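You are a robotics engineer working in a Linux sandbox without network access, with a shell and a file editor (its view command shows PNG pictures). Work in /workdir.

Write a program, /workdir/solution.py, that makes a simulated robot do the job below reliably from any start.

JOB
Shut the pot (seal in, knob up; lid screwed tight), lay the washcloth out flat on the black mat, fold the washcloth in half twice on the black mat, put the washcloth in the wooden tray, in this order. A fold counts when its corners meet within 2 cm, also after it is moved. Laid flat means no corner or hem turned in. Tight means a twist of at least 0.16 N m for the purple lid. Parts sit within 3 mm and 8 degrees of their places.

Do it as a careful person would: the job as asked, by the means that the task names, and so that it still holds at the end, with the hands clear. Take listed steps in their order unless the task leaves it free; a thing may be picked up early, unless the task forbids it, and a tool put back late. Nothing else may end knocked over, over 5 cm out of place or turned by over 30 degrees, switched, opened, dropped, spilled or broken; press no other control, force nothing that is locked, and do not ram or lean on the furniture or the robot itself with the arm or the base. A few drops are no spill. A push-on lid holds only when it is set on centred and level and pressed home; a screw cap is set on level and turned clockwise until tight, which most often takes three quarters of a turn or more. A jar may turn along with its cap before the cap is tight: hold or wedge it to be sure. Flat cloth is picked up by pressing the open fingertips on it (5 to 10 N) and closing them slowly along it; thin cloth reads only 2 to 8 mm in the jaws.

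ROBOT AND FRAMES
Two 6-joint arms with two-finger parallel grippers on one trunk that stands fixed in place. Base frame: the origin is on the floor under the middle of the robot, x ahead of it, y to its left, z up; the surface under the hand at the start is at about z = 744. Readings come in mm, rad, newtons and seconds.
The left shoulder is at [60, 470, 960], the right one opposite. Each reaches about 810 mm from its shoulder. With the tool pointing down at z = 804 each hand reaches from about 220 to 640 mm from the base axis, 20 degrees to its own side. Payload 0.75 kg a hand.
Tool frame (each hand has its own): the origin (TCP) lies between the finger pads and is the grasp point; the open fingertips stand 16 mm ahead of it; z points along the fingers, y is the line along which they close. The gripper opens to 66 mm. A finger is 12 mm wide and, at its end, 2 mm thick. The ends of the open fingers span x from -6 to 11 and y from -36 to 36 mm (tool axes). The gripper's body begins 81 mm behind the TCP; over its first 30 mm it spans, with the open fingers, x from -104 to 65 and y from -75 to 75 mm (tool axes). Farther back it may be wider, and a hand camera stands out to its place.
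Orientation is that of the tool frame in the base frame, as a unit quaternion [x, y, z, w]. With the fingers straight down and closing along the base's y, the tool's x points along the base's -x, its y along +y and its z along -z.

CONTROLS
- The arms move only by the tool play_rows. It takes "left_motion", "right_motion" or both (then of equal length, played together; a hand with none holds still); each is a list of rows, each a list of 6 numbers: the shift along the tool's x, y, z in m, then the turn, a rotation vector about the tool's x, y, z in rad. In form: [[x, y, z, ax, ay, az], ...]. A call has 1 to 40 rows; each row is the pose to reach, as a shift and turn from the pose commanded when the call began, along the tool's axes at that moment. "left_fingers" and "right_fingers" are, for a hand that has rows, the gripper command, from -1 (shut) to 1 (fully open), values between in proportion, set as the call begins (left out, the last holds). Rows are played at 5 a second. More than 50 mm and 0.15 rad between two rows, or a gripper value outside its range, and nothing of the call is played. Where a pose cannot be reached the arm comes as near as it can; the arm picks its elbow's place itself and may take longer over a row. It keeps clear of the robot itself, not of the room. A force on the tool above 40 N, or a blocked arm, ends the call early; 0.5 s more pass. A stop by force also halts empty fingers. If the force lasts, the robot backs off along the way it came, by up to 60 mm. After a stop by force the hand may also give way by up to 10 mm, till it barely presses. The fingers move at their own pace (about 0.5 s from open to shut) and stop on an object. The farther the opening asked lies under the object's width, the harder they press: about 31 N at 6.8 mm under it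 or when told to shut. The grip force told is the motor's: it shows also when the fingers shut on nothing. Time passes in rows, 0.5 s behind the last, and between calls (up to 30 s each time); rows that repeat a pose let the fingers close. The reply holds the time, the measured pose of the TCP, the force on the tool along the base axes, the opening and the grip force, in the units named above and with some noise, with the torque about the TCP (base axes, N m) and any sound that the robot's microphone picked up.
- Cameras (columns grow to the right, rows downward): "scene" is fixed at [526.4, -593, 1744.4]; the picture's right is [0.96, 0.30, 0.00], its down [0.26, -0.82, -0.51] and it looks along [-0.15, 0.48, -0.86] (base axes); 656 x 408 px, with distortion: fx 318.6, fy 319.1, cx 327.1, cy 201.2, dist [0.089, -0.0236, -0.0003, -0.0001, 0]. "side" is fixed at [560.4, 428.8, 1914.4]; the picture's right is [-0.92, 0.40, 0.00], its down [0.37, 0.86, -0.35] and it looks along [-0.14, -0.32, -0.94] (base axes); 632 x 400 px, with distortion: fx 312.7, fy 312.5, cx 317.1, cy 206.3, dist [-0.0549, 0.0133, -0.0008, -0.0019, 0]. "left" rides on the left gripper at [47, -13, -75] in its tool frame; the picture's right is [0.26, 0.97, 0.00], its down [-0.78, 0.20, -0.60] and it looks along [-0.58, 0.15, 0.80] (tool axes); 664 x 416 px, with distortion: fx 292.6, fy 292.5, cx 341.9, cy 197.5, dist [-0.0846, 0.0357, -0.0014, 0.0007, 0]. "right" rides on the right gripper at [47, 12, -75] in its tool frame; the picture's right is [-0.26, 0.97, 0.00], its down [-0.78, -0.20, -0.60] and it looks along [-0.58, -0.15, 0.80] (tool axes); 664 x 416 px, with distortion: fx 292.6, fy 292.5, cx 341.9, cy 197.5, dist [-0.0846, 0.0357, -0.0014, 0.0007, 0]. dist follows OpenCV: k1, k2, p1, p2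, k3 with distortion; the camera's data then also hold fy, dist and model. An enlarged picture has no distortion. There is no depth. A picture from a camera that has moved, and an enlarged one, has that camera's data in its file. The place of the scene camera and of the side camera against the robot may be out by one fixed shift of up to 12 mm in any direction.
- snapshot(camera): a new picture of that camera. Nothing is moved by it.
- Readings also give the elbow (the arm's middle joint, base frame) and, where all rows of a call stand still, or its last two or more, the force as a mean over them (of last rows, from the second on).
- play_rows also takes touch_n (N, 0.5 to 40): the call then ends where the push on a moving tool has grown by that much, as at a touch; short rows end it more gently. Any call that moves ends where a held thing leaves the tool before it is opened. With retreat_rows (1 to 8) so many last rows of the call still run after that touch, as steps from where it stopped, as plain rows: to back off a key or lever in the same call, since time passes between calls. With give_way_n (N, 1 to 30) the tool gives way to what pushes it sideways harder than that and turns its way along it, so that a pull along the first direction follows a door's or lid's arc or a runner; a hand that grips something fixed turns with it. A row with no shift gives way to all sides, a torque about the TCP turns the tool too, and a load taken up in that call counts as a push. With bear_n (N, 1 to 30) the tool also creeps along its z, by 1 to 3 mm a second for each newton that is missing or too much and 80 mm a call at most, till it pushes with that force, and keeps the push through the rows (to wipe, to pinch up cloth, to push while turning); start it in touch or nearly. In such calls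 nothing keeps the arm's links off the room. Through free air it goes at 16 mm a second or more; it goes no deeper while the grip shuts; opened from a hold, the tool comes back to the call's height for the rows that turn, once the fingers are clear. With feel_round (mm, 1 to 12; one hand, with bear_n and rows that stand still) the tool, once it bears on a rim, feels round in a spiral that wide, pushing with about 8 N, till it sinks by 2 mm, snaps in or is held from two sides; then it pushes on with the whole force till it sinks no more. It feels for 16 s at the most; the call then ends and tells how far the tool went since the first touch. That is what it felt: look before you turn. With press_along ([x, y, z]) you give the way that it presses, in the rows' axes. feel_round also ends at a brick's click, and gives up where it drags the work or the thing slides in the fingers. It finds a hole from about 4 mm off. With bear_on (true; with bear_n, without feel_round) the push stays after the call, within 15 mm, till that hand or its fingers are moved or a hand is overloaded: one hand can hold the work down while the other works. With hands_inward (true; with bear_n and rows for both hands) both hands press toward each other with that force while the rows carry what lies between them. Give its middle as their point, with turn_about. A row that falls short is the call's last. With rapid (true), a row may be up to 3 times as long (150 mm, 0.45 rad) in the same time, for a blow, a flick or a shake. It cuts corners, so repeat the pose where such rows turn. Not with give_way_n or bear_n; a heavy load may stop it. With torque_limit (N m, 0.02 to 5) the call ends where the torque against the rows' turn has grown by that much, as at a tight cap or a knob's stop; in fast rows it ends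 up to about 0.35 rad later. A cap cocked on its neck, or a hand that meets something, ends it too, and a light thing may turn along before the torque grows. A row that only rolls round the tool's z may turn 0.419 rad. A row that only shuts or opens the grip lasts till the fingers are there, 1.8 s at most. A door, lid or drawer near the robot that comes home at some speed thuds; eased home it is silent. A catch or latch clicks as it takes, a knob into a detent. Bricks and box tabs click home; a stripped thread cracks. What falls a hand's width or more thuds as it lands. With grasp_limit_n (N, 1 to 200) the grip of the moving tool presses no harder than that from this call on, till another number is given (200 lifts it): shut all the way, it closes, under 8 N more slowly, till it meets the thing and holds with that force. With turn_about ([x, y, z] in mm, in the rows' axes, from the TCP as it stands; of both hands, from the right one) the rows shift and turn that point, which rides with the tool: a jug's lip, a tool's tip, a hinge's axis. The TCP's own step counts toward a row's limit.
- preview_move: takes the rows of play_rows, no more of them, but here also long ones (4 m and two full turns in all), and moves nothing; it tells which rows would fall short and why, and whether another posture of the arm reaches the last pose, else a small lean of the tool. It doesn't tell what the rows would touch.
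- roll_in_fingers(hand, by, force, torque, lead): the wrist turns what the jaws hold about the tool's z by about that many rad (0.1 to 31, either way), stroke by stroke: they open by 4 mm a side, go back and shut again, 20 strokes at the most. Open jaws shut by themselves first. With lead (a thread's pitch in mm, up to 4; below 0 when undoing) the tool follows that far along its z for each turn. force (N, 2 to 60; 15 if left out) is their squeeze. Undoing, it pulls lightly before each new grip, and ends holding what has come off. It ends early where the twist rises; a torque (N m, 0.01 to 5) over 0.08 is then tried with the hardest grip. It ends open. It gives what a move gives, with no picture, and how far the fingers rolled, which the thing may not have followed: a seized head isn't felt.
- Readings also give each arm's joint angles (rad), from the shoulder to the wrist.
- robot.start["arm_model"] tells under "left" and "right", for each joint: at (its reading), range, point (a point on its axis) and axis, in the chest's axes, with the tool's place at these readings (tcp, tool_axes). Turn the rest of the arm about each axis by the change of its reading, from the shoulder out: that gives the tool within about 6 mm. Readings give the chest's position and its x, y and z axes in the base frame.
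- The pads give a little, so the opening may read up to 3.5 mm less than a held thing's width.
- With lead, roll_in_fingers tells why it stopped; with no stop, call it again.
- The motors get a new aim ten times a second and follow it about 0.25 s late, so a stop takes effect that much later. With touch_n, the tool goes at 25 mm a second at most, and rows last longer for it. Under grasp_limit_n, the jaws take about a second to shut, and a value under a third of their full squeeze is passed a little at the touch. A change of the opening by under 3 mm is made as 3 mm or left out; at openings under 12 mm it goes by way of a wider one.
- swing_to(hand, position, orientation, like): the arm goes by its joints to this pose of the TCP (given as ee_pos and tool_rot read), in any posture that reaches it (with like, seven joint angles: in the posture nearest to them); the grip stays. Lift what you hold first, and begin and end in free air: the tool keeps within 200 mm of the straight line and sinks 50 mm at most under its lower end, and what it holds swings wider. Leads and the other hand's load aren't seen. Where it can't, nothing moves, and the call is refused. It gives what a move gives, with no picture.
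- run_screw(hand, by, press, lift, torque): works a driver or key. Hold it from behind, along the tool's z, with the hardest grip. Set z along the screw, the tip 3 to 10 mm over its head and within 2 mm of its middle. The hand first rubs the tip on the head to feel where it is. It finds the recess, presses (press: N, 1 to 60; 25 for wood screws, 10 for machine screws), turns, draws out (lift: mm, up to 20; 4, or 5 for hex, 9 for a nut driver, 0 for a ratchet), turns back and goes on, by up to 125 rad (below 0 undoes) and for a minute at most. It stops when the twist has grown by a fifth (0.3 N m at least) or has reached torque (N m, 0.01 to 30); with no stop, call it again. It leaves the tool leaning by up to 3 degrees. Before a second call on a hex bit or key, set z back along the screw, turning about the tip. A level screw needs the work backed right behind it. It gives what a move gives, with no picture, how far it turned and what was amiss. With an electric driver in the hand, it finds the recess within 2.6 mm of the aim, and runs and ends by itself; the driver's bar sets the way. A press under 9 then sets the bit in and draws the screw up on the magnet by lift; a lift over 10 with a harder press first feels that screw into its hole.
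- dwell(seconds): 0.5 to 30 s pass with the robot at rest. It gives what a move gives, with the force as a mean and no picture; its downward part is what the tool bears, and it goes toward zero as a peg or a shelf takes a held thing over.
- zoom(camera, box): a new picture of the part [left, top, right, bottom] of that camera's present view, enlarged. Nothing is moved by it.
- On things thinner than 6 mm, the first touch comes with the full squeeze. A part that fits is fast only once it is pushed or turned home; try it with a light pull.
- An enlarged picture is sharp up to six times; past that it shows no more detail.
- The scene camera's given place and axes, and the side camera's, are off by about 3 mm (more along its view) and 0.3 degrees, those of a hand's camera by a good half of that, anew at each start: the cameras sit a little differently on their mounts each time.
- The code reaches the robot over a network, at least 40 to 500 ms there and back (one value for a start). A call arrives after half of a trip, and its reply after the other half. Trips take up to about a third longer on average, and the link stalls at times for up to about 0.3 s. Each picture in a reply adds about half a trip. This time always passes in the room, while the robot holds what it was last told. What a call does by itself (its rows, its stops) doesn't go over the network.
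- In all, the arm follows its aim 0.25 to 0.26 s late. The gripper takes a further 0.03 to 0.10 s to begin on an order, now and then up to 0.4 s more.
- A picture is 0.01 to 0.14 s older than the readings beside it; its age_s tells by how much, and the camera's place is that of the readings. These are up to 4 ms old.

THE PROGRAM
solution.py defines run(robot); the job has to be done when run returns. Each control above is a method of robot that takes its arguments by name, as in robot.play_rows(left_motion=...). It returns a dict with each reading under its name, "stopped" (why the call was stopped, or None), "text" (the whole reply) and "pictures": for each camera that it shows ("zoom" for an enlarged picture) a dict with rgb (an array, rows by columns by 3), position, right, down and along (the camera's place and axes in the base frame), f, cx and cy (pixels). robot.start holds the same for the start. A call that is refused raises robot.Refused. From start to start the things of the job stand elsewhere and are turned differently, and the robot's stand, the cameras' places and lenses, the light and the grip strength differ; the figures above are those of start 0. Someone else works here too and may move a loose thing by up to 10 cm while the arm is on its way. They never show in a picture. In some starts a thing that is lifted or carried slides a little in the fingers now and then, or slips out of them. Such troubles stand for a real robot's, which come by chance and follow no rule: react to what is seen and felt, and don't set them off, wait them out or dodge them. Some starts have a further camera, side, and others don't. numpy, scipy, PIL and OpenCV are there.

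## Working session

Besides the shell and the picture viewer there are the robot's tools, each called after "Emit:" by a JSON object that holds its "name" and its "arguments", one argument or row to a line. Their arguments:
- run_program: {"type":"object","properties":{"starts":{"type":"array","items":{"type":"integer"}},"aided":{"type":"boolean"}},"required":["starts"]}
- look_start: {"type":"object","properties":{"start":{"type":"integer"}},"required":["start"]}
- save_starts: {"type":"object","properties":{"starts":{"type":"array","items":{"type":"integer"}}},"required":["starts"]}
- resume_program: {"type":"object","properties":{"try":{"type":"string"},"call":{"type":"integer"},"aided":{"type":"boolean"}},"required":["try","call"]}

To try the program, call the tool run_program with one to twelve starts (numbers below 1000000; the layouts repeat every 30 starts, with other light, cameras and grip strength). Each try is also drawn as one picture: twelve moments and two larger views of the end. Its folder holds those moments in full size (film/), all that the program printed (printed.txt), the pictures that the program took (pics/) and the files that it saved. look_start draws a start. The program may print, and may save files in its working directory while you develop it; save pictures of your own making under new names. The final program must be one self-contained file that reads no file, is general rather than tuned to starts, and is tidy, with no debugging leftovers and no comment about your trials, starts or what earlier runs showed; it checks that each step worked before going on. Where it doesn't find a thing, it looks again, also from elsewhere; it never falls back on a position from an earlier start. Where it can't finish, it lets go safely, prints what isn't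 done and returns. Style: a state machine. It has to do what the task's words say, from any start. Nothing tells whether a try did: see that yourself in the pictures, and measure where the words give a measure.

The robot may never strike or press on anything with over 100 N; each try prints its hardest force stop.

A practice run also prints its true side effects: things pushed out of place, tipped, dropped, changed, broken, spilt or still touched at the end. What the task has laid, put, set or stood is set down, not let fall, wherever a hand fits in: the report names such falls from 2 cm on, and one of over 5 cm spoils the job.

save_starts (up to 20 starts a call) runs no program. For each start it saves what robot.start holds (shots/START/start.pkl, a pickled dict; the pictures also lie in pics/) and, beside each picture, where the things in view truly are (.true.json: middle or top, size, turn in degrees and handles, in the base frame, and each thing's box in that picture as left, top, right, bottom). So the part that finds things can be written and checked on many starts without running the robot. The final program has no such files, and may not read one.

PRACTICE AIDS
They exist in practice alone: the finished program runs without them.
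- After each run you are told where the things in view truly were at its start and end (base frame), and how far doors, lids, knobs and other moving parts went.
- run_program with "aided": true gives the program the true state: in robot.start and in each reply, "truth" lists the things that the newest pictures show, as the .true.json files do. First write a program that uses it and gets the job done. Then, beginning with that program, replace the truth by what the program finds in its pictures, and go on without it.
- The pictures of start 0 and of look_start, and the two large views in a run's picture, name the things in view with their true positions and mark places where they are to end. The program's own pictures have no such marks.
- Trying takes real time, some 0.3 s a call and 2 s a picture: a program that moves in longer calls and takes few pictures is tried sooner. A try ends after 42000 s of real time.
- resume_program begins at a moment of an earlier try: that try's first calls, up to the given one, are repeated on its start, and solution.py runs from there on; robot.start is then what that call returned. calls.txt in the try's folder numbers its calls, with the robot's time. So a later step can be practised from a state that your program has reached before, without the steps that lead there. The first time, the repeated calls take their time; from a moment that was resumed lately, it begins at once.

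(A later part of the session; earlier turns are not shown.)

Emit:
{"name": "run_program", "arguments": {
  "starts": [4,7,10,13,15,16,18,19,20,21,22,25],
  "aided": true
}}

```text
start 4: the program ran to its end; ended at 810 s after 421 calls; force stops 0; side effects: none; picture: runs/168_start4/film.png
truly, at the start (base frame, mm): body butter pot middle [427.0, 305.0, 766.0], turned -95.0 degrees; white seal middle [426.0, 435.0, 746.0], turned -159.0 degrees; purple lid middle [394.0, 519.0, 750.0], turned 163.0 degrees; washcloth middle [620.0, 347.0, 768.0], its own corners [[623.0, 352.0, 741.0], [646.0, 258.0, 741.0], [559.0, 393.0, 741.0], [629.0, 465.0, 743.0]], 22% lying open; black mat top [540.0, 0.0, 744.0], turned -90.0 degrees; cloth tray top [533.0, -401.0, 746.0], turned -90.0 degrees
truly, at the end (base frame, mm): body butter pot middle [424.0, 303.0, 766.0], turned -106.0 degrees; white seal middle [423.0, 303.0, 792.0], turned 171.0 degrees; purple lid middle [424.0, 303.0, 793.0], turned -6.0 degrees; washcloth middle [445.0, -2.0, 749.0], its own corners [[488.0, 89.0, 757.0], [487.0, 89.0, 747.0], [484.0, 90.0, 747.0], [501.0, 70.0, 750.0]], 26% lying open; black mat top [540.0, 0.0, 744.0], turned -90.0 degrees; cloth tray top [533.0, -401.0, 746.0], turned -90.0 degrees
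judge_cloth: from close by the cloth does not look as it did
judge_cloth: from close by the cloth does not look as it did

start 7: the program ran to its end; ended at 505 s after 315 calls; force stops 1, the hardest at 44 N; side effects: none; picture: runs/168_start7/film.png
truly, at the start (base frame, mm): body butter pot middle [422.0, 301.0, 766.0], turned -172.0 degrees; white seal middle [413.0, 432.0, 746.0], turned -110.0 degrees; purple lid middle [326.0, 456.0, 750.0], turned -59.0 degrees; washcloth middle [626.0, 393.0, 762.0], its own corners [[640.0, 384.0, 741.0], [700.0, 320.0, 742.0], [533.0, 405.0, 741.0], [582.0, 519.0, 743.0]], 29% lying open; black mat top [540.0, 0.0, 744.0], turned -90.0 degrees; cloth tray top [548.0, -354.0, 746.0], turned -89.0 degrees
truly, at the end (base frame, mm): body butter pot middle [401.0, 304.0, 766.0], turned 139.0 degrees; white seal middle [401.0, 305.0, 792.0], turned -179.0 degrees; purple lid middle [401.0, 304.0, 793.0], turned 151.0 degrees; washcloth middle [508.0, -348.0, 751.0], its own corners [[592.0, -300.0, 747.0], [588.0, -287.0, 750.0], [587.0, -287.0, 747.0], [573.0, -280.0, 747.0]], 26% lying open; black mat top [540.0, 0.0, 744.0], turned -90.0 degrees; cloth tray top [548.0, -354.0, 746.0], turned -89.0 degrees; wooden tray middle [548.0, -354.0, 754.0], turned -89.0 degrees
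insert_seal: the seal was not found
Done.

start 10: the program ran to its end; ended at 768 s after 366 calls; force stops 1, the hardest at 46 N; side effects: none; picture: runs/168_start10/film.png
truly, at the start (base frame, mm): body butter pot middle [437.0, 291.0, 766.0], turned 108.0 degrees; white seal middle [360.0, 431.0, 746.0], turned 111.0 degrees; purple lid middle [353.0, 353.0, 750.0], turned -166.0 degrees; washcloth middle [593.0, 368.0, 759.0], its own corners [[660.0, 384.0, 741.0], [661.0, 288.0, 741.0], [515.0, 401.0, 742.0], [548.0, 497.0, 741.0]], 30% lying open; black mat top [540.0, 0.0, 744.0], turned -90.0 degrees; cloth tray top [615.0, -400.0, 746.0], turned -83.0 degrees
truly, at the end (base frame, mm): body butter pot middle [436.0, 284.0, 766.0], turned 44.0 degrees; white seal middle [436.0, 284.0, 792.0], turned 58.0 degrees; purple lid middle [436.0, 284.0, 793.0], turned 56.0 degrees; washcloth middle [483.0, -1.0, 746.0], its own corners [[613.0, 154.0, 745.0], [341.0, 131.0, 755.0], [346.0, -152.0, 748.0], [641.0, -133.0, 745.0]], 94% lying open; black mat top [540.0, 0.0, 744.0], turned -90.0 degrees; cloth tray top [615.0, -400.0, 746.0], turned -83.0 degrees
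press_seal: the seal is not home
fold_twice: the finger did not get under the cloth

start 13: the program ran to its end; ended at 378 s after 252 calls; force stops 1, the hardest at 42 N; side effects: none; picture: runs/168_start13/film.png
truly, at the start (base frame, mm): body butter pot middle [354.0, 429.0, 766.0], turned 7.0 degrees; white seal middle [268.0, 482.0, 746.0], turned -109.0 degrees; purple lid middle [355.0, 527.0, 750.0], turned 66.0 degrees; washcloth middle [579.0, 408.0, 762.0], its own corners [[604.0, 407.0, 741.0], [662.0, 328.0, 750.0], [494.0, 432.0, 742.0], [527.0, 526.0, 741.0]], 29% lying open; black mat top [490.0, 50.0, 744.0], turned -90.0 degrees; cloth tray top [493.0, -357.0, 746.0], turned -98.0 degrees
truly, at the end (base frame, mm): body butter pot middle [354.0, 426.0, 766.0], turned -16.0 degrees; white seal middle [354.0, 426.0, 792.0], turned -141.0 degrees; purple lid middle [354.0, 426.0, 793.0], turned -78.0 degrees; washcloth middle [439.0, -336.0, 750.0], its own corners [[507.0, -259.0, 747.0], [513.0, -278.0, 747.0], [517.0, -278.0, 757.0], [509.0, -261.0, 750.0]], 27% lying open; black mat top [490.0, 50.0, 744.0], turned -90.0 degrees; cloth tray top [493.0, -357.0, 746.0], turned -98.0 degrees; wooden tray middle [493.0, -357.0, 754.0], turned -98.0 degrees
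press_seal: the seal is not home
stow: the folds have come apart

start 15: the program ran to its end; ended at 560 s after 284 calls; force stops 0; side effects: none; picture: runs/168_start15/film.png
truly, at the start (base frame, mm): body butter pot middle [352.0, 399.0, 766.0], turned -26.0 degrees; white seal middle [276.0, 403.0, 746.0], turned 6.0 degrees; purple lid middle [342.0, 508.0, 750.0], turned 153.0 degrees; washcloth middle [564.0, 402.0, 757.0], its own corners [[608.0, 405.0, 745.0], [610.0, 311.0, 741.0], [512.0, 449.0, 741.0], [533.0, 547.0, 742.0]], 31% lying open; black mat top [490.0, 50.0, 744.0], turned -90.0 degrees; cloth tray top [571.0, -327.0, 746.0], turned -93.0 degrees
truly, at the end (base frame, mm): body butter pot middle [349.0, 402.0, 766.0], turned -130.0 degrees; white seal middle [350.0, 402.0, 792.0], turned -106.0 degrees; purple lid middle [349.0, 402.0, 793.0], turned -76.0 degrees; washcloth middle [510.0, -418.0, 759.0], its own corners [[590.0, -362.0, 751.0], [591.0, -358.0, 748.0], [590.0, -358.0, 747.0], [587.0, -412.0, 758.0]], 24% lying open; black mat top [490.0, 50.0, 744.0], turned -90.0 degrees; cloth tray top [571.0, -327.0, 746.0], turned -93.0 degrees
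stow: the cloth does not lie within the tray

start 16: the program ran to its end; ended at 380 s after 224 calls; force stops 0; side effects: none; picture: runs/168_start16/film.png
truly, at the start (base frame, mm): body butter pot middle [360.0, 265.0, 766.0], turned 18.0 degrees; white seal middle [435.0, 355.0, 746.0], turned 178.0 degrees; purple lid middle [430.0, 463.0, 750.0], turned 1.0 degrees; washcloth middle [623.0, 392.0, 761.0], its own corners [[649.0, 413.0, 741.0], [705.0, 320.0, 741.0], [535.0, 403.0, 742.0], [574.0, 491.0, 743.0]], 27% lying open; black mat top [540.0, 0.0, 744.0], turned -90.0 degrees; cloth tray top [538.0, -396.0, 746.0], turned -96.0 degrees
truly, at the end (base frame, mm): body butter pot middle [360.0, 265.0, 766.0], turned 18.0 degrees; white seal middle [435.0, 355.0, 746.0], turned 178.0 degrees; purple lid middle [430.0, 463.0, 750.0], turned 1.0 degrees; washcloth middle [623.0, 392.0, 761.0], its own corners [[649.0, 413.0, 741.0], [705.0, 320.0, 741.0], [535.0, 403.0, 742.0], [574.0, 491.0, 743.0]], 27% lying open; black mat top [540.0, 0.0, 744.0], turned -90.0 degrees; cloth tray top [538.0, -396.0, 746.0], turned -96.0 degrees; wooden tray middle [538.0, -396.0, 754.0], turned -96.0 degrees
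look_into_pot: the pot was not found
look_into_pot: the pot was not found
look_into_pot: the pot was not found
look_into_pot: the pot was not found
look_into_pot: the pot was not found
look_into_pot: the pot was not found
look_into_pot: the pot was not found
look_into_pot: the pot was not found
look_into_pot: the pot was not found
look_into_pot: the pot was not found
Not done: shut the pot; lay the washcloth flat; fold the washcloth twice; put the washcloth in the tray

start 18: the program ran to its end; ended at 765 s after 422 calls; force stops 0; side effects: none; picture: runs/168_start18/film.png
truly, at the start (base frame, mm): body butter pot middle [393.0, 372.0, 766.0], turned 174.0 degrees; white seal middle [311.0, 407.0, 746.0], turned -19.0 degrees; purple lid middle [384.0, 592.0, 750.0], turned 67.0 degrees; washcloth middle [586.0, 395.0, 757.0], its own corners [[632.0, 392.0, 747.0], [614.0, 311.0, 741.0], [535.0, 452.0, 741.0], [576.0, 545.0, 751.0]], 28% lying open; black mat top [490.0, 50.0, 744.0], turned -90.0 degrees; cloth tray top [479.0, -324.0, 746.0], turned -91.0 degrees
truly, at the end (base frame, mm): body butter pot middle [394.0, 366.0, 766.0], turned 154.0 degrees; white seal middle [394.0, 366.0, 792.0], turned -40.0 degrees; purple lid middle [394.0, 366.0, 793.0], turned -74.0 degrees; washcloth middle [476.0, 31.0, 746.0], its own corners [[361.0, -124.0, 745.0], [332.0, 164.0, 745.0], [609.0, 186.0, 745.0], [616.0, -92.0, 762.0]], 95% lying open; black mat top [490.0, 50.0, 744.0], turned -90.0 degrees; cloth tray top [479.0, -324.0, 746.0], turned -91.0 degrees
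press_seal: the seal is not home
lay: the cloth slipped or the hand was stopped
judge_cloth: from close by the cloth does not look as it did
judge_cloth: from close by the cloth does not look as it did
judge_cloth: from close by the cloth does not look as it did
judge_cloth: from close by the cloth does not look as it did
judge_cloth: from close by the cloth does not look as it did
judge_cloth: from close by the cloth does not look as it did
trail: from close by the cloth does not look as it did
judge_cloth: from close by the cloth does not look as it did
judge_cloth: from close by the cloth does not look as it did

start 19: the program ran to its end; ended at 778 s after 422 calls; force stops 0; side effects: none; picture: runs/168_start19/film.png
truly, at the start (base frame, mm): body butter pot middle [336.0, 286.0, 766.0], turned 176.0 degrees; white seal middle [451.0, 560.0, 746.0], turned 86.0 degrees; purple lid middle [317.0, 384.0, 750.0], turned -173.0 degrees; washcloth middle [551.0, 314.0, 756.0], its own corners [[587.0, 313.0, 741.0], [618.0, 223.0, 750.0], [498.0, 308.0, 741.0], [502.0, 458.0, 742.0]], 37% lying open; black mat top [490.0, 0.0, 744.0], turned -90.0 degrees; cloth tray top [483.0, -407.0, 746.0], turned -109.0 degrees
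truly, at the end (base frame, mm): body butter pot middle [330.0, 284.0, 766.0], turned 132.0 degrees; white seal middle [331.0, 284.0, 792.0], turned 34.0 degrees; purple lid middle [330.0, 284.0, 793.0], turned 28.0 degrees; washcloth middle [554.0, 11.0, 749.0], its own corners [[631.0, 105.0, 745.0], [440.0, -3.0, 762.0], [607.0, -195.0, 753.0], [473.0, 31.0, 761.0]], 54% lying open; black mat top [490.0, 0.0, 744.0], turned -90.0 degrees; cloth tray top [483.0, -407.0, 746.0], turned -109.0 degrees; wooden tray middle [483.0, -407.0, 754.0], turned -109.0 degrees
stretch: no second corner trails
trail: the hand did not get to the cloth
stretch: no second corner trails
trail: the hand did not get to the cloth
stretch: the cloth is out of reach

start 20: the program ran to its end; ended at 764 s after 449 calls; force stops 0; side effects: washcloth is still touched; picture: runs/168_start20/film.png
truly, at the start (base frame, mm): body butter pot middle [353.0, 337.0, 766.0], turned -120.0 degrees; white seal middle [324.0, 585.0, 746.0], turned 110.0 degrees; purple lid middle [375.0, 496.0, 750.0], turned 164.0 degrees; washcloth middle [572.0, 397.0, 760.0], its own corners [[609.0, 393.0, 747.0], [600.0, 302.0, 741.0], [522.0, 464.0, 741.0], [592.0, 554.0, 747.0]], 29% lying open; black mat top [490.0, 50.0, 744.0], turned -90.0 degrees; cloth tray top [465.0, -347.0, 746.0], turned -88.0 degrees
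truly, at the end (base frame, mm): body butter pot middle [344.0, 337.0, 766.0], turned -162.0 degrees; white seal middle [344.0, 337.0, 792.0], turned 20.0 degrees; purple lid middle [344.0, 337.0, 793.0], turned -12.0 degrees; washcloth middle [467.0, 13.0, 746.0], its own corners [[579.0, 169.0, 745.0], [322.0, 143.0, 746.0], [335.0, -128.0, 745.0], [604.0, -101.0, 754.0]], 93% lying open; black mat top [490.0, 50.0, 744.0], turned -90.0 degrees; cloth tray top [465.0, -347.0, 746.0], turned -88.0 degrees; wooden tray middle [465.0, -347.0, 754.0], turned -88.0 degrees
judge_cloth: the cloth is out of reach
judge_cloth: the cloth is out of reach
judge_cloth: the cloth is out of reach
stretch: the fingers closed on nothing
stretch: from close by the cloth does not look as it did

start 21: the program ran to its end; ended at 793 s after 477 calls; force stops 1, the hardest at 43 N; side effects: none; picture: runs/168_start21/film.png
truly, at the start (base frame, mm): body butter pot middle [404.0, 276.0, 766.0], turned -51.0 degrees; white seal middle [300.0, 306.0, 746.0], turned -160.0 degrees; purple lid middle [401.0, 503.0, 750.0], turned -74.0 degrees; washcloth middle [569.0, 361.0, 756.0], its own corners [[605.0, 353.0, 741.0], [632.0, 261.0, 748.0], [499.0, 405.0, 741.0], [556.0, 520.0, 742.0]], 35% lying open; black mat top [490.0, 0.0, 744.0], turned -90.0 degrees; cloth tray top [577.0, -377.0, 746.0], turned -83.0 degrees
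truly, at the end (base frame, mm): body butter pot middle [401.0, 275.0, 766.0], turned -68.0 degrees; white seal middle [401.0, 275.0, 792.0], turned -173.0 degrees; purple lid middle [401.0, 275.0, 793.0], turned 147.0 degrees; washcloth middle [400.0, -8.0, 749.0], its own corners [[443.0, 82.0, 747.0], [440.0, 82.0, 746.0], [452.0, 74.0, 745.0], [447.0, 81.0, 748.0]], 26% lying open; black mat top [490.0, 0.0, 744.0], turned -90.0 degrees; cloth tray top [577.0, -377.0, 746.0], turned -83.0 degrees
fold_twice: the finger did not get under the cloth

start 22: the program ran to its end; ended at 794 s after 450 calls; force stops 0; side effects: washcloth is still touched; picture: runs/168_start22/film.png
truly, at the start (base frame, mm): body butter pot middle [357.0, 288.0, 766.0], turned -29.0 degrees; white seal middle [347.0, 376.0, 746.0], turned 119.0 degrees; purple lid middle [338.0, 474.0, 750.0], turned -165.0 degrees; washcloth middle [580.0, 389.0, 765.0], its own corners [[588.0, 389.0, 741.0], [598.0, 290.0, 750.0], [532.0, 436.0, 741.0], [555.0, 515.0, 741.0]], 24% lying open; black mat top [490.0, 0.0, 744.0], turned -90.0 degrees; cloth tray top [558.0, -396.0, 746.0], turned -100.0 degrees
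truly, at the end (base frame, mm): body butter pot middle [352.0, 291.0, 766.0], turned -63.0 degrees; white seal middle [352.0, 291.0, 792.0], turned 71.0 degrees; purple lid middle [352.0, 291.0, 793.0], turned 65.0 degrees; washcloth middle [551.0, -35.0, 748.0], its own corners [[579.0, -216.0, 755.0], [398.0, -12.0, 763.0], [601.0, 150.0, 762.0], [498.0, -70.0, 755.0]], 64% lying open; black mat top [490.0, 0.0, 744.0], turned -90.0 degrees; cloth tray top [558.0, -396.0, 746.0], turned -100.0 degrees; wooden tray middle [558.0, -396.0, 754.0], turned -100.0 degrees
trail: the cloth slipped or the hand was stopped
judge_cloth: the fingers closed on nothing

start 25: the program ran to its end; ended at 323 s after 224 calls; force stops 0; side effects: none; picture: runs/168_start25/film.png
truly, at the start (base frame, mm): body butter pot middle [305.0, 290.0, 766.0], turned 112.0 degrees; white seal middle [452.0, 281.0, 746.0], turned -134.0 degrees; purple lid middle [493.0, 537.0, 750.0], turned 129.0 degrees; washcloth middle [597.0, 357.0, 758.0], its own corners [[633.0, 369.0, 745.0], [647.0, 262.0, 755.0], [536.0, 333.0, 742.0], [540.0, 493.0, 742.0]], 34% lying open; black mat top [540.0, 0.0, 744.0], turned -90.0 degrees; cloth tray top [560.0, -387.0, 746.0], turned -90.0 degrees
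truly, at the end (base frame, mm): body butter pot middle [305.0, 290.0, 766.0], turned 112.0 degrees; white seal middle [452.0, 281.0, 746.0], turned -134.0 degrees; purple lid middle [493.0, 537.0, 750.0], turned 129.0 degrees; washcloth middle [597.0, 357.0, 758.0], its own corners [[633.0, 369.0, 745.0], [647.0, 262.0, 755.0], [536.0, 333.0, 742.0], [540.0, 493.0, 742.0]], 34% lying open; black mat top [540.0, 0.0, 744.0], turned -90.0 degrees; cloth tray top [560.0, -387.0, 746.0], turned -90.0 degrees; wooden tray middle [560.0, -387.0, 754.0], turned -90.0 degrees
look_into_pot: the pot was not found
look_into_pot: the pot was not found
look_into_pot: the pot was not found
look_into_pot: the pot was not found
look_into_pot: the pot was not found
look_into_pot: the pot was not found
look_into_pot: the pot was not found
look_into_pot: the pot was not found
look_into_pot: the pot was not found
look_into_pot: the pot was not found
Not done: shut the pot; lay the washcloth flat; fold the washcloth twice; put the washcloth in the tray
```

```bash
cd /workdir && python3 tools/summ.py 168 | sed 's/look_into_pot@[0-9]* //g; s/\(!the_pot_was_not_found@[0-9]* \)\{2,\}/POTx /g' | cut -c1-900; python3 tools/spread.py 168
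```

```text
168_start10 insert_seal@24 press_seal@42 !the_seal_is_not_home@50 press_seal@56 set_lid_on@63 turn_lid@81 turn_lid@93 STOP@101( the torque grew by the a) t@113 L292 s@128 lay@151 [o0.8 g13] t@163 EMPTY@170 R354 s@186 lay@209 [o0.99 g7] 
   F1@221 l5.3 r2.5 [p6 g4] F2@242 r2.2 STOP@257( the force on the tool pa) !the_finger_did_not_get_und@257 t@269 R308 s@284 lay@307 [o0.49 g5] t@318 R362 s@333 lay@356 [o0.94 g19] HALT judge_cloth 767s
168_start13 insert_seal@24 press_seal@46 STOP@49( the force on the tool pa) !the_seal_is_not_home@52 press_seal@58 set_lid_on@64 turn_lid@82 turn_lid@91 STOP@99( the torque grew by the a) t@111 L298 s@126 lay@149 [o0.99 g3] 
   F1@160 l2.8 r2.8 [p6 g3] F2@181 r2.0 l2.2 [A19 g8] stow@225 r1.7 [A24 g10] !the_folds_have_come_apart@251 HALT stow 377s
168_start15 insert_seal@24 press_seal@46 set_lid_on@53 turn_lid@71 turn_lid@82 STOP@92( the torque grew by the a) t@104 L356 s@119 lay@142 [o0.93 g3] lay@162 [o1.0 g5] lay@181 [o1.0 g6] 
   F1@192 l2.7 r2.7 [p8 g5] F2@213 r2.3 l2.3 [A19 g6] stow@257 r4.6 [A55 g15] !the_cloth_does_not_lie_wit@283 HALT stow 558s
168_start16 POTx END steps 0 380s
168_start18 insert_seal@24 press_seal@42 !the_seal_is_not_home@50 press_seal@56 set_lid_on@63 turn_lid@81 turn_lid@93 STOP@101( the torque grew by the a) t@113 L296 s@128 lay@151 [o0.98 g9] lay@170 STOP@172( the held thing left the ) !the_cloth_slipped_or_the_h@172 t@187 L284 t@212 L344 s@227 lay@250 [o0.98 g8] !from_close_by_the_cloth_do@264 !from_close_by_the_cloth_do@276 !from_close_by_the_cloth_do@288 t@297 L362 s@312 lay@335 [o0.98 g6] !from_close_by_the_cloth_do@349 !from_close_by_the_cloth_do@360 !from_close_by_the_cloth_do@371 t@380 EMPTY@387 !from_close_by_the_cloth_do@392 !from_close_by_the_cloth_do@403 !from_close_by_the_cloth_do@414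 HALT judge_cloth 764s
168_start19 insert_seal@24 press_seal@42 set_lid_on@51 turn_lid@74 turn_lid@86 STOP@96( the torque grew by the a) t@108 L352 s@123 lay@146 [o1.0 g9] lay@166 [o0.98 g3] EMPTY@183 lay@193 [o0.91 g4] lay@212 [o0.97 g7] t@223 L344 s@238 lay@261 [o0.69 g25] t@273 L356 s@288 !no_second_corner_trails@305 t@316 OOR@321 !the_hand_did_not_get_to_th@321 t@330 R364 s@345 !no_second_corner_trails@362 t@373 OOR@378 !the_hand_did_not_get_to_th@378 OOR@381 t@387 L348 s@402 !the_cloth_is_out_of_reach@419 HALT find_cloth 778s
168_start20 insert_seal@24 press_seal@44 set_lid_on@53 turn_lid@72 turn_lid@84 STOP@93( the torque grew by the a) t@105 L296 s@120 lay@143 [o0.97 g2] !the_cloth_is_out_of_reach@158 !the_cloth_is_out_of_reach@170 !the_cloth_is_out_of_reach@182 t@191 R368 s@206 EMPTY@215 EMPTY@223 EMPTY@231 !the_fingers_closed_on_noth@234 t@245 L336 s@260 EMPTY@269 lay@291 [o0.99 g11] lay@310 [o1.0 g11] lay@329 [o0.96 g10] lay@348 [o0.97 g6] t@359 R342 s@374 !from_close_by_the_cloth_do@380 t@391 R346 s@406 lay@429 [o0.95 g3] lay@449 HALT lay 764s
168_start21 insert_seal@24 press_seal@44 set_lid_on@54 turn_lid@75 turn_lid@86 STOP@96( the torque grew by the a) t@108 L318 s@123 lay@146 [o0.83 g5] lay@165 [o0.74 g11] t@176 L346 s@191 lay@214 [o0.99 g3] 
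   F1@226 l2.7 r6.5 [p5 g4] F2@247 r2.4 STOP@262( the force on the tool pa) !the_finger_did_not_get_und@262 lay@281 [o0.5 g2] EMPTY@298 lay@308 [o0.52 g6] lay@327 [o0.51 g4] t@338 L238 t@363 L340 s@378 lay@401 [o1.0 g3] 
   F1@412 l6.1 r2.7 [p7 g5] F2@433 r2.4 l2.4 [A14 g6] stow@477 HALT stow 792s
168_start22 insert_seal@24 press_seal@42 set_lid_on@49 turn_lid@72 turn_lid@83 STOP@94( the torque grew by the a) t@106 L308 s@121 lay@144 [o0.94 g9] lay@163 [o0.97 g3] lay@182 [o0.97 g5] lay@201 [o0.99 g8] t@212 STOP@221( the held thing left the ) !the_cloth_slipped_or_the_h@221 EMPTY@239 lay@249 [o0.95 g9] lay@268 [o0.98 g11] EMPTY@285 lay@295 [o0.99 g10] t@306 R362 s@321 lay@344 [o0.97 g11] lay@364 [o0.97 g9] EMPTY@381 EMPTY@390 EMPTY@398 !the_fingers_closed_on_noth@401 t@412 R318 s@427 lay@450 HALT lay 794s
168_start25 POTx END steps 0 323s
168_start4 insert_seal@24 press_seal@46 set_lid_on@56 turn_lid@75 turn_lid@87 STOP@96( the torque grew by the a) t@108 L268 t@133 R256 t@158 R326 s@173 lay@196 [o0.82 g3] lay@215 [o0.97 g10] !from_close_by_the_cloth_do@229 !from_close_by_the_cloth_do@241 t@250 R322 s@265 lay@288 [o0.9 g2] lay@307 [o0.89 g8] lay@326 [o0.97 g4] lay@345 [o0.99 g3] 
   F1@356 l2.4 r2.7 [p9 g6] F2@377 r2.1 l3.9 [A26 g10] stow@421 HALT stow 807s
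168_start7 insert_seal@24 !the_seal_was_not_found@45 insert_seal@51 press_seal@72 set_lid_on@83 turn_lid@103 STOP@115( the force on the tool pa) turn_lid@118 STOP@128( the torque grew by the a) t@140 L280 t@165 R334 s@180 EMPTY@189 lay@211 [o1.0 g2] 
   F1@223 l2.9 r2.9 [p6 g6] F2@244 r2.2 l2.5 [A30 g5] stow@288 r3.6 [A28 g8] END steps 4 505s
start10 @125 L 292.0 true 287 59,149,242,288 r:e1/1.7 l:e19/3.1 => @162 0.8 gaps [ 3 13  5  2]
start10 @183 R 354.0 true 348 46,224,267,350 l:e3/1.7 r:e1/3.6 => @220 0.99 gaps [5 7 1 2]
start10 @281 R 308.0 true 289 35,56,287,296 l:e124/3.1 r:e91/2.0 => @317 0.49 gaps [5 1 3 2]
start10 @330 R 362.0 true 356 74,192,307,360 l:e10/7.0 r:e3/2.2 => @366 0.94 gaps [ 4 19  2  3]
start13 @123 L 298.0 true 288 75,167,243,293 r:e1/5.9 l:e1/3.4 => @159 0.99 gaps [1 1 2 3]
start15 @116 L 356.0 true 353 75,200,300,356 r:e21/1.9 l:e5/1.5 => @153 0.93 gaps [1 2 2 3]
start18 @125 L 296.0 true 287 69,163,237,289 r:e0/1.7 l:e1/3.4 => @161 0.98 gaps [1 1 5 9]
start18 @224 L 344.0 true 351 34,228,262,352 r:e2/2.7 l:e4/2.2 => @260 0.98 gaps [0 2 4 8]
start18 @309 L 362.0 true 357 43,200,300,365 r:e3/1.7 l:e2/1.9 => @346 0.98 gaps [4 2 1 6]
start19 @120 L 352.0 true 342 60,186,287,349 r:e5/7.1 l:e1/1.9 => @157 1.0 gaps [2 0 9 1]
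start19 @235 L 344.0 true 341 78,168,293,342 r:e3/5.5 l:e12/2.3 => @272 0.69 gaps [ 2  6 25  0]
start19 @285 L 356.0 true 350 65,199,290,354 r:e2/1.9 stretch no second corner trails
start19 @342 R 364.0 true 371 37,215,270,371 l:e2/1.9 stretch no second corner trails
start19 @399 L 348.0 true 351 54,198,268,352 r:e0/1.9 stretch the cloth is out of reach
start20 @117 L 296.0 true 285 70,165,233,288 r:e1/5.5 l:e1/4.1 => @154 0.97 gaps [1 1 0 2]
start20 @203 R 368.0 true 363 54,202,289,364 l:e1/0.0 l:e1/0.0 l:e2/0.0 stretch the fingers closed on nothing
start20 @257 L 336.0 true 325 78,155,282,331 r:e1/0.0 r:e1/1.8 l:e2/1.7 => @301 0.99 gaps [ 7  3 11  6]
start20 @371 R 342.0 true 342 69,180,306,344 stretch from close by the cloth does not look as it did
start20 @403 R 346.0 true 354 41,202,275,356 l:e4/1.8 r:e3/1.7 => @440 0.95 gaps [0 3 0 2]
start21 @120 L 318.0 true 306 80,184,248,310 r:e17/2.0 l:e1/1.4 => @156 0.83 gaps [0 5 2 1]
start21 @188 L 346.0 true 339 50,195,292,343 r:e4/1.7 l:e2/1.4 => @225 0.99 gaps [1 1 3 2]
start21 @375 L 340.0 true 336 60,162,301,341 r:e3/4.8 l:e3/2.4 => @411 1.0 gaps [2 1 1 3]
start22 @118 L 308.0 true 311 76,194,249,315 r:e3/1.8 l:e1/1.4 => @154 0.94 gaps [2 1 1 9]
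start22 @318 R 362.0 true 366 62,205,290,370 l:e2/1.6 r:e9/1.4 => @355 0.97 gaps [11  1  8  2]
start4 @170 R 326.0 true 328 72,187,280,335 l:e4/1.8 r:e3/0.9 => @206 0.82 gaps [1 1 3 2]
start4 @262 R 322.0 true 319 79,155,270,320 l:e4/2.4 r:e3/2.4 => @298 0.9 gaps [2 1 2 2]
start7 @177 R 334.0 true 334 68,189,278,340 l:e2/0.0 l:e4/1.8 r:e1/2.5 => @222 1.0 gaps [2 1 1 1]
```

```bash
cd /workdir && ls && wc -l src/*
```

```text
__pycache__
build
exp
lg
mk
old
pics
queue.txt
runs
sh
shots
show
solution.py
src
src_ctx11
src_ctx13
src_ctx15
src_ctx16
src_ctx18
src_ctx8
start0
tools
v
viz
   111 src/10_geometry.py
   201 src/20_picture.py
   323 src/30_arm.py
    80 src/40_survey.py
    89 src/50_rounds.py
   220 src/55_pot.py
   245 src/60_clothview.py
    33 src/62_tray.py
   272 src/70_hand.py
   410 src/75_cloth.py
   156 src/90_main.py
   142 src/dev.py
  2282 total
```

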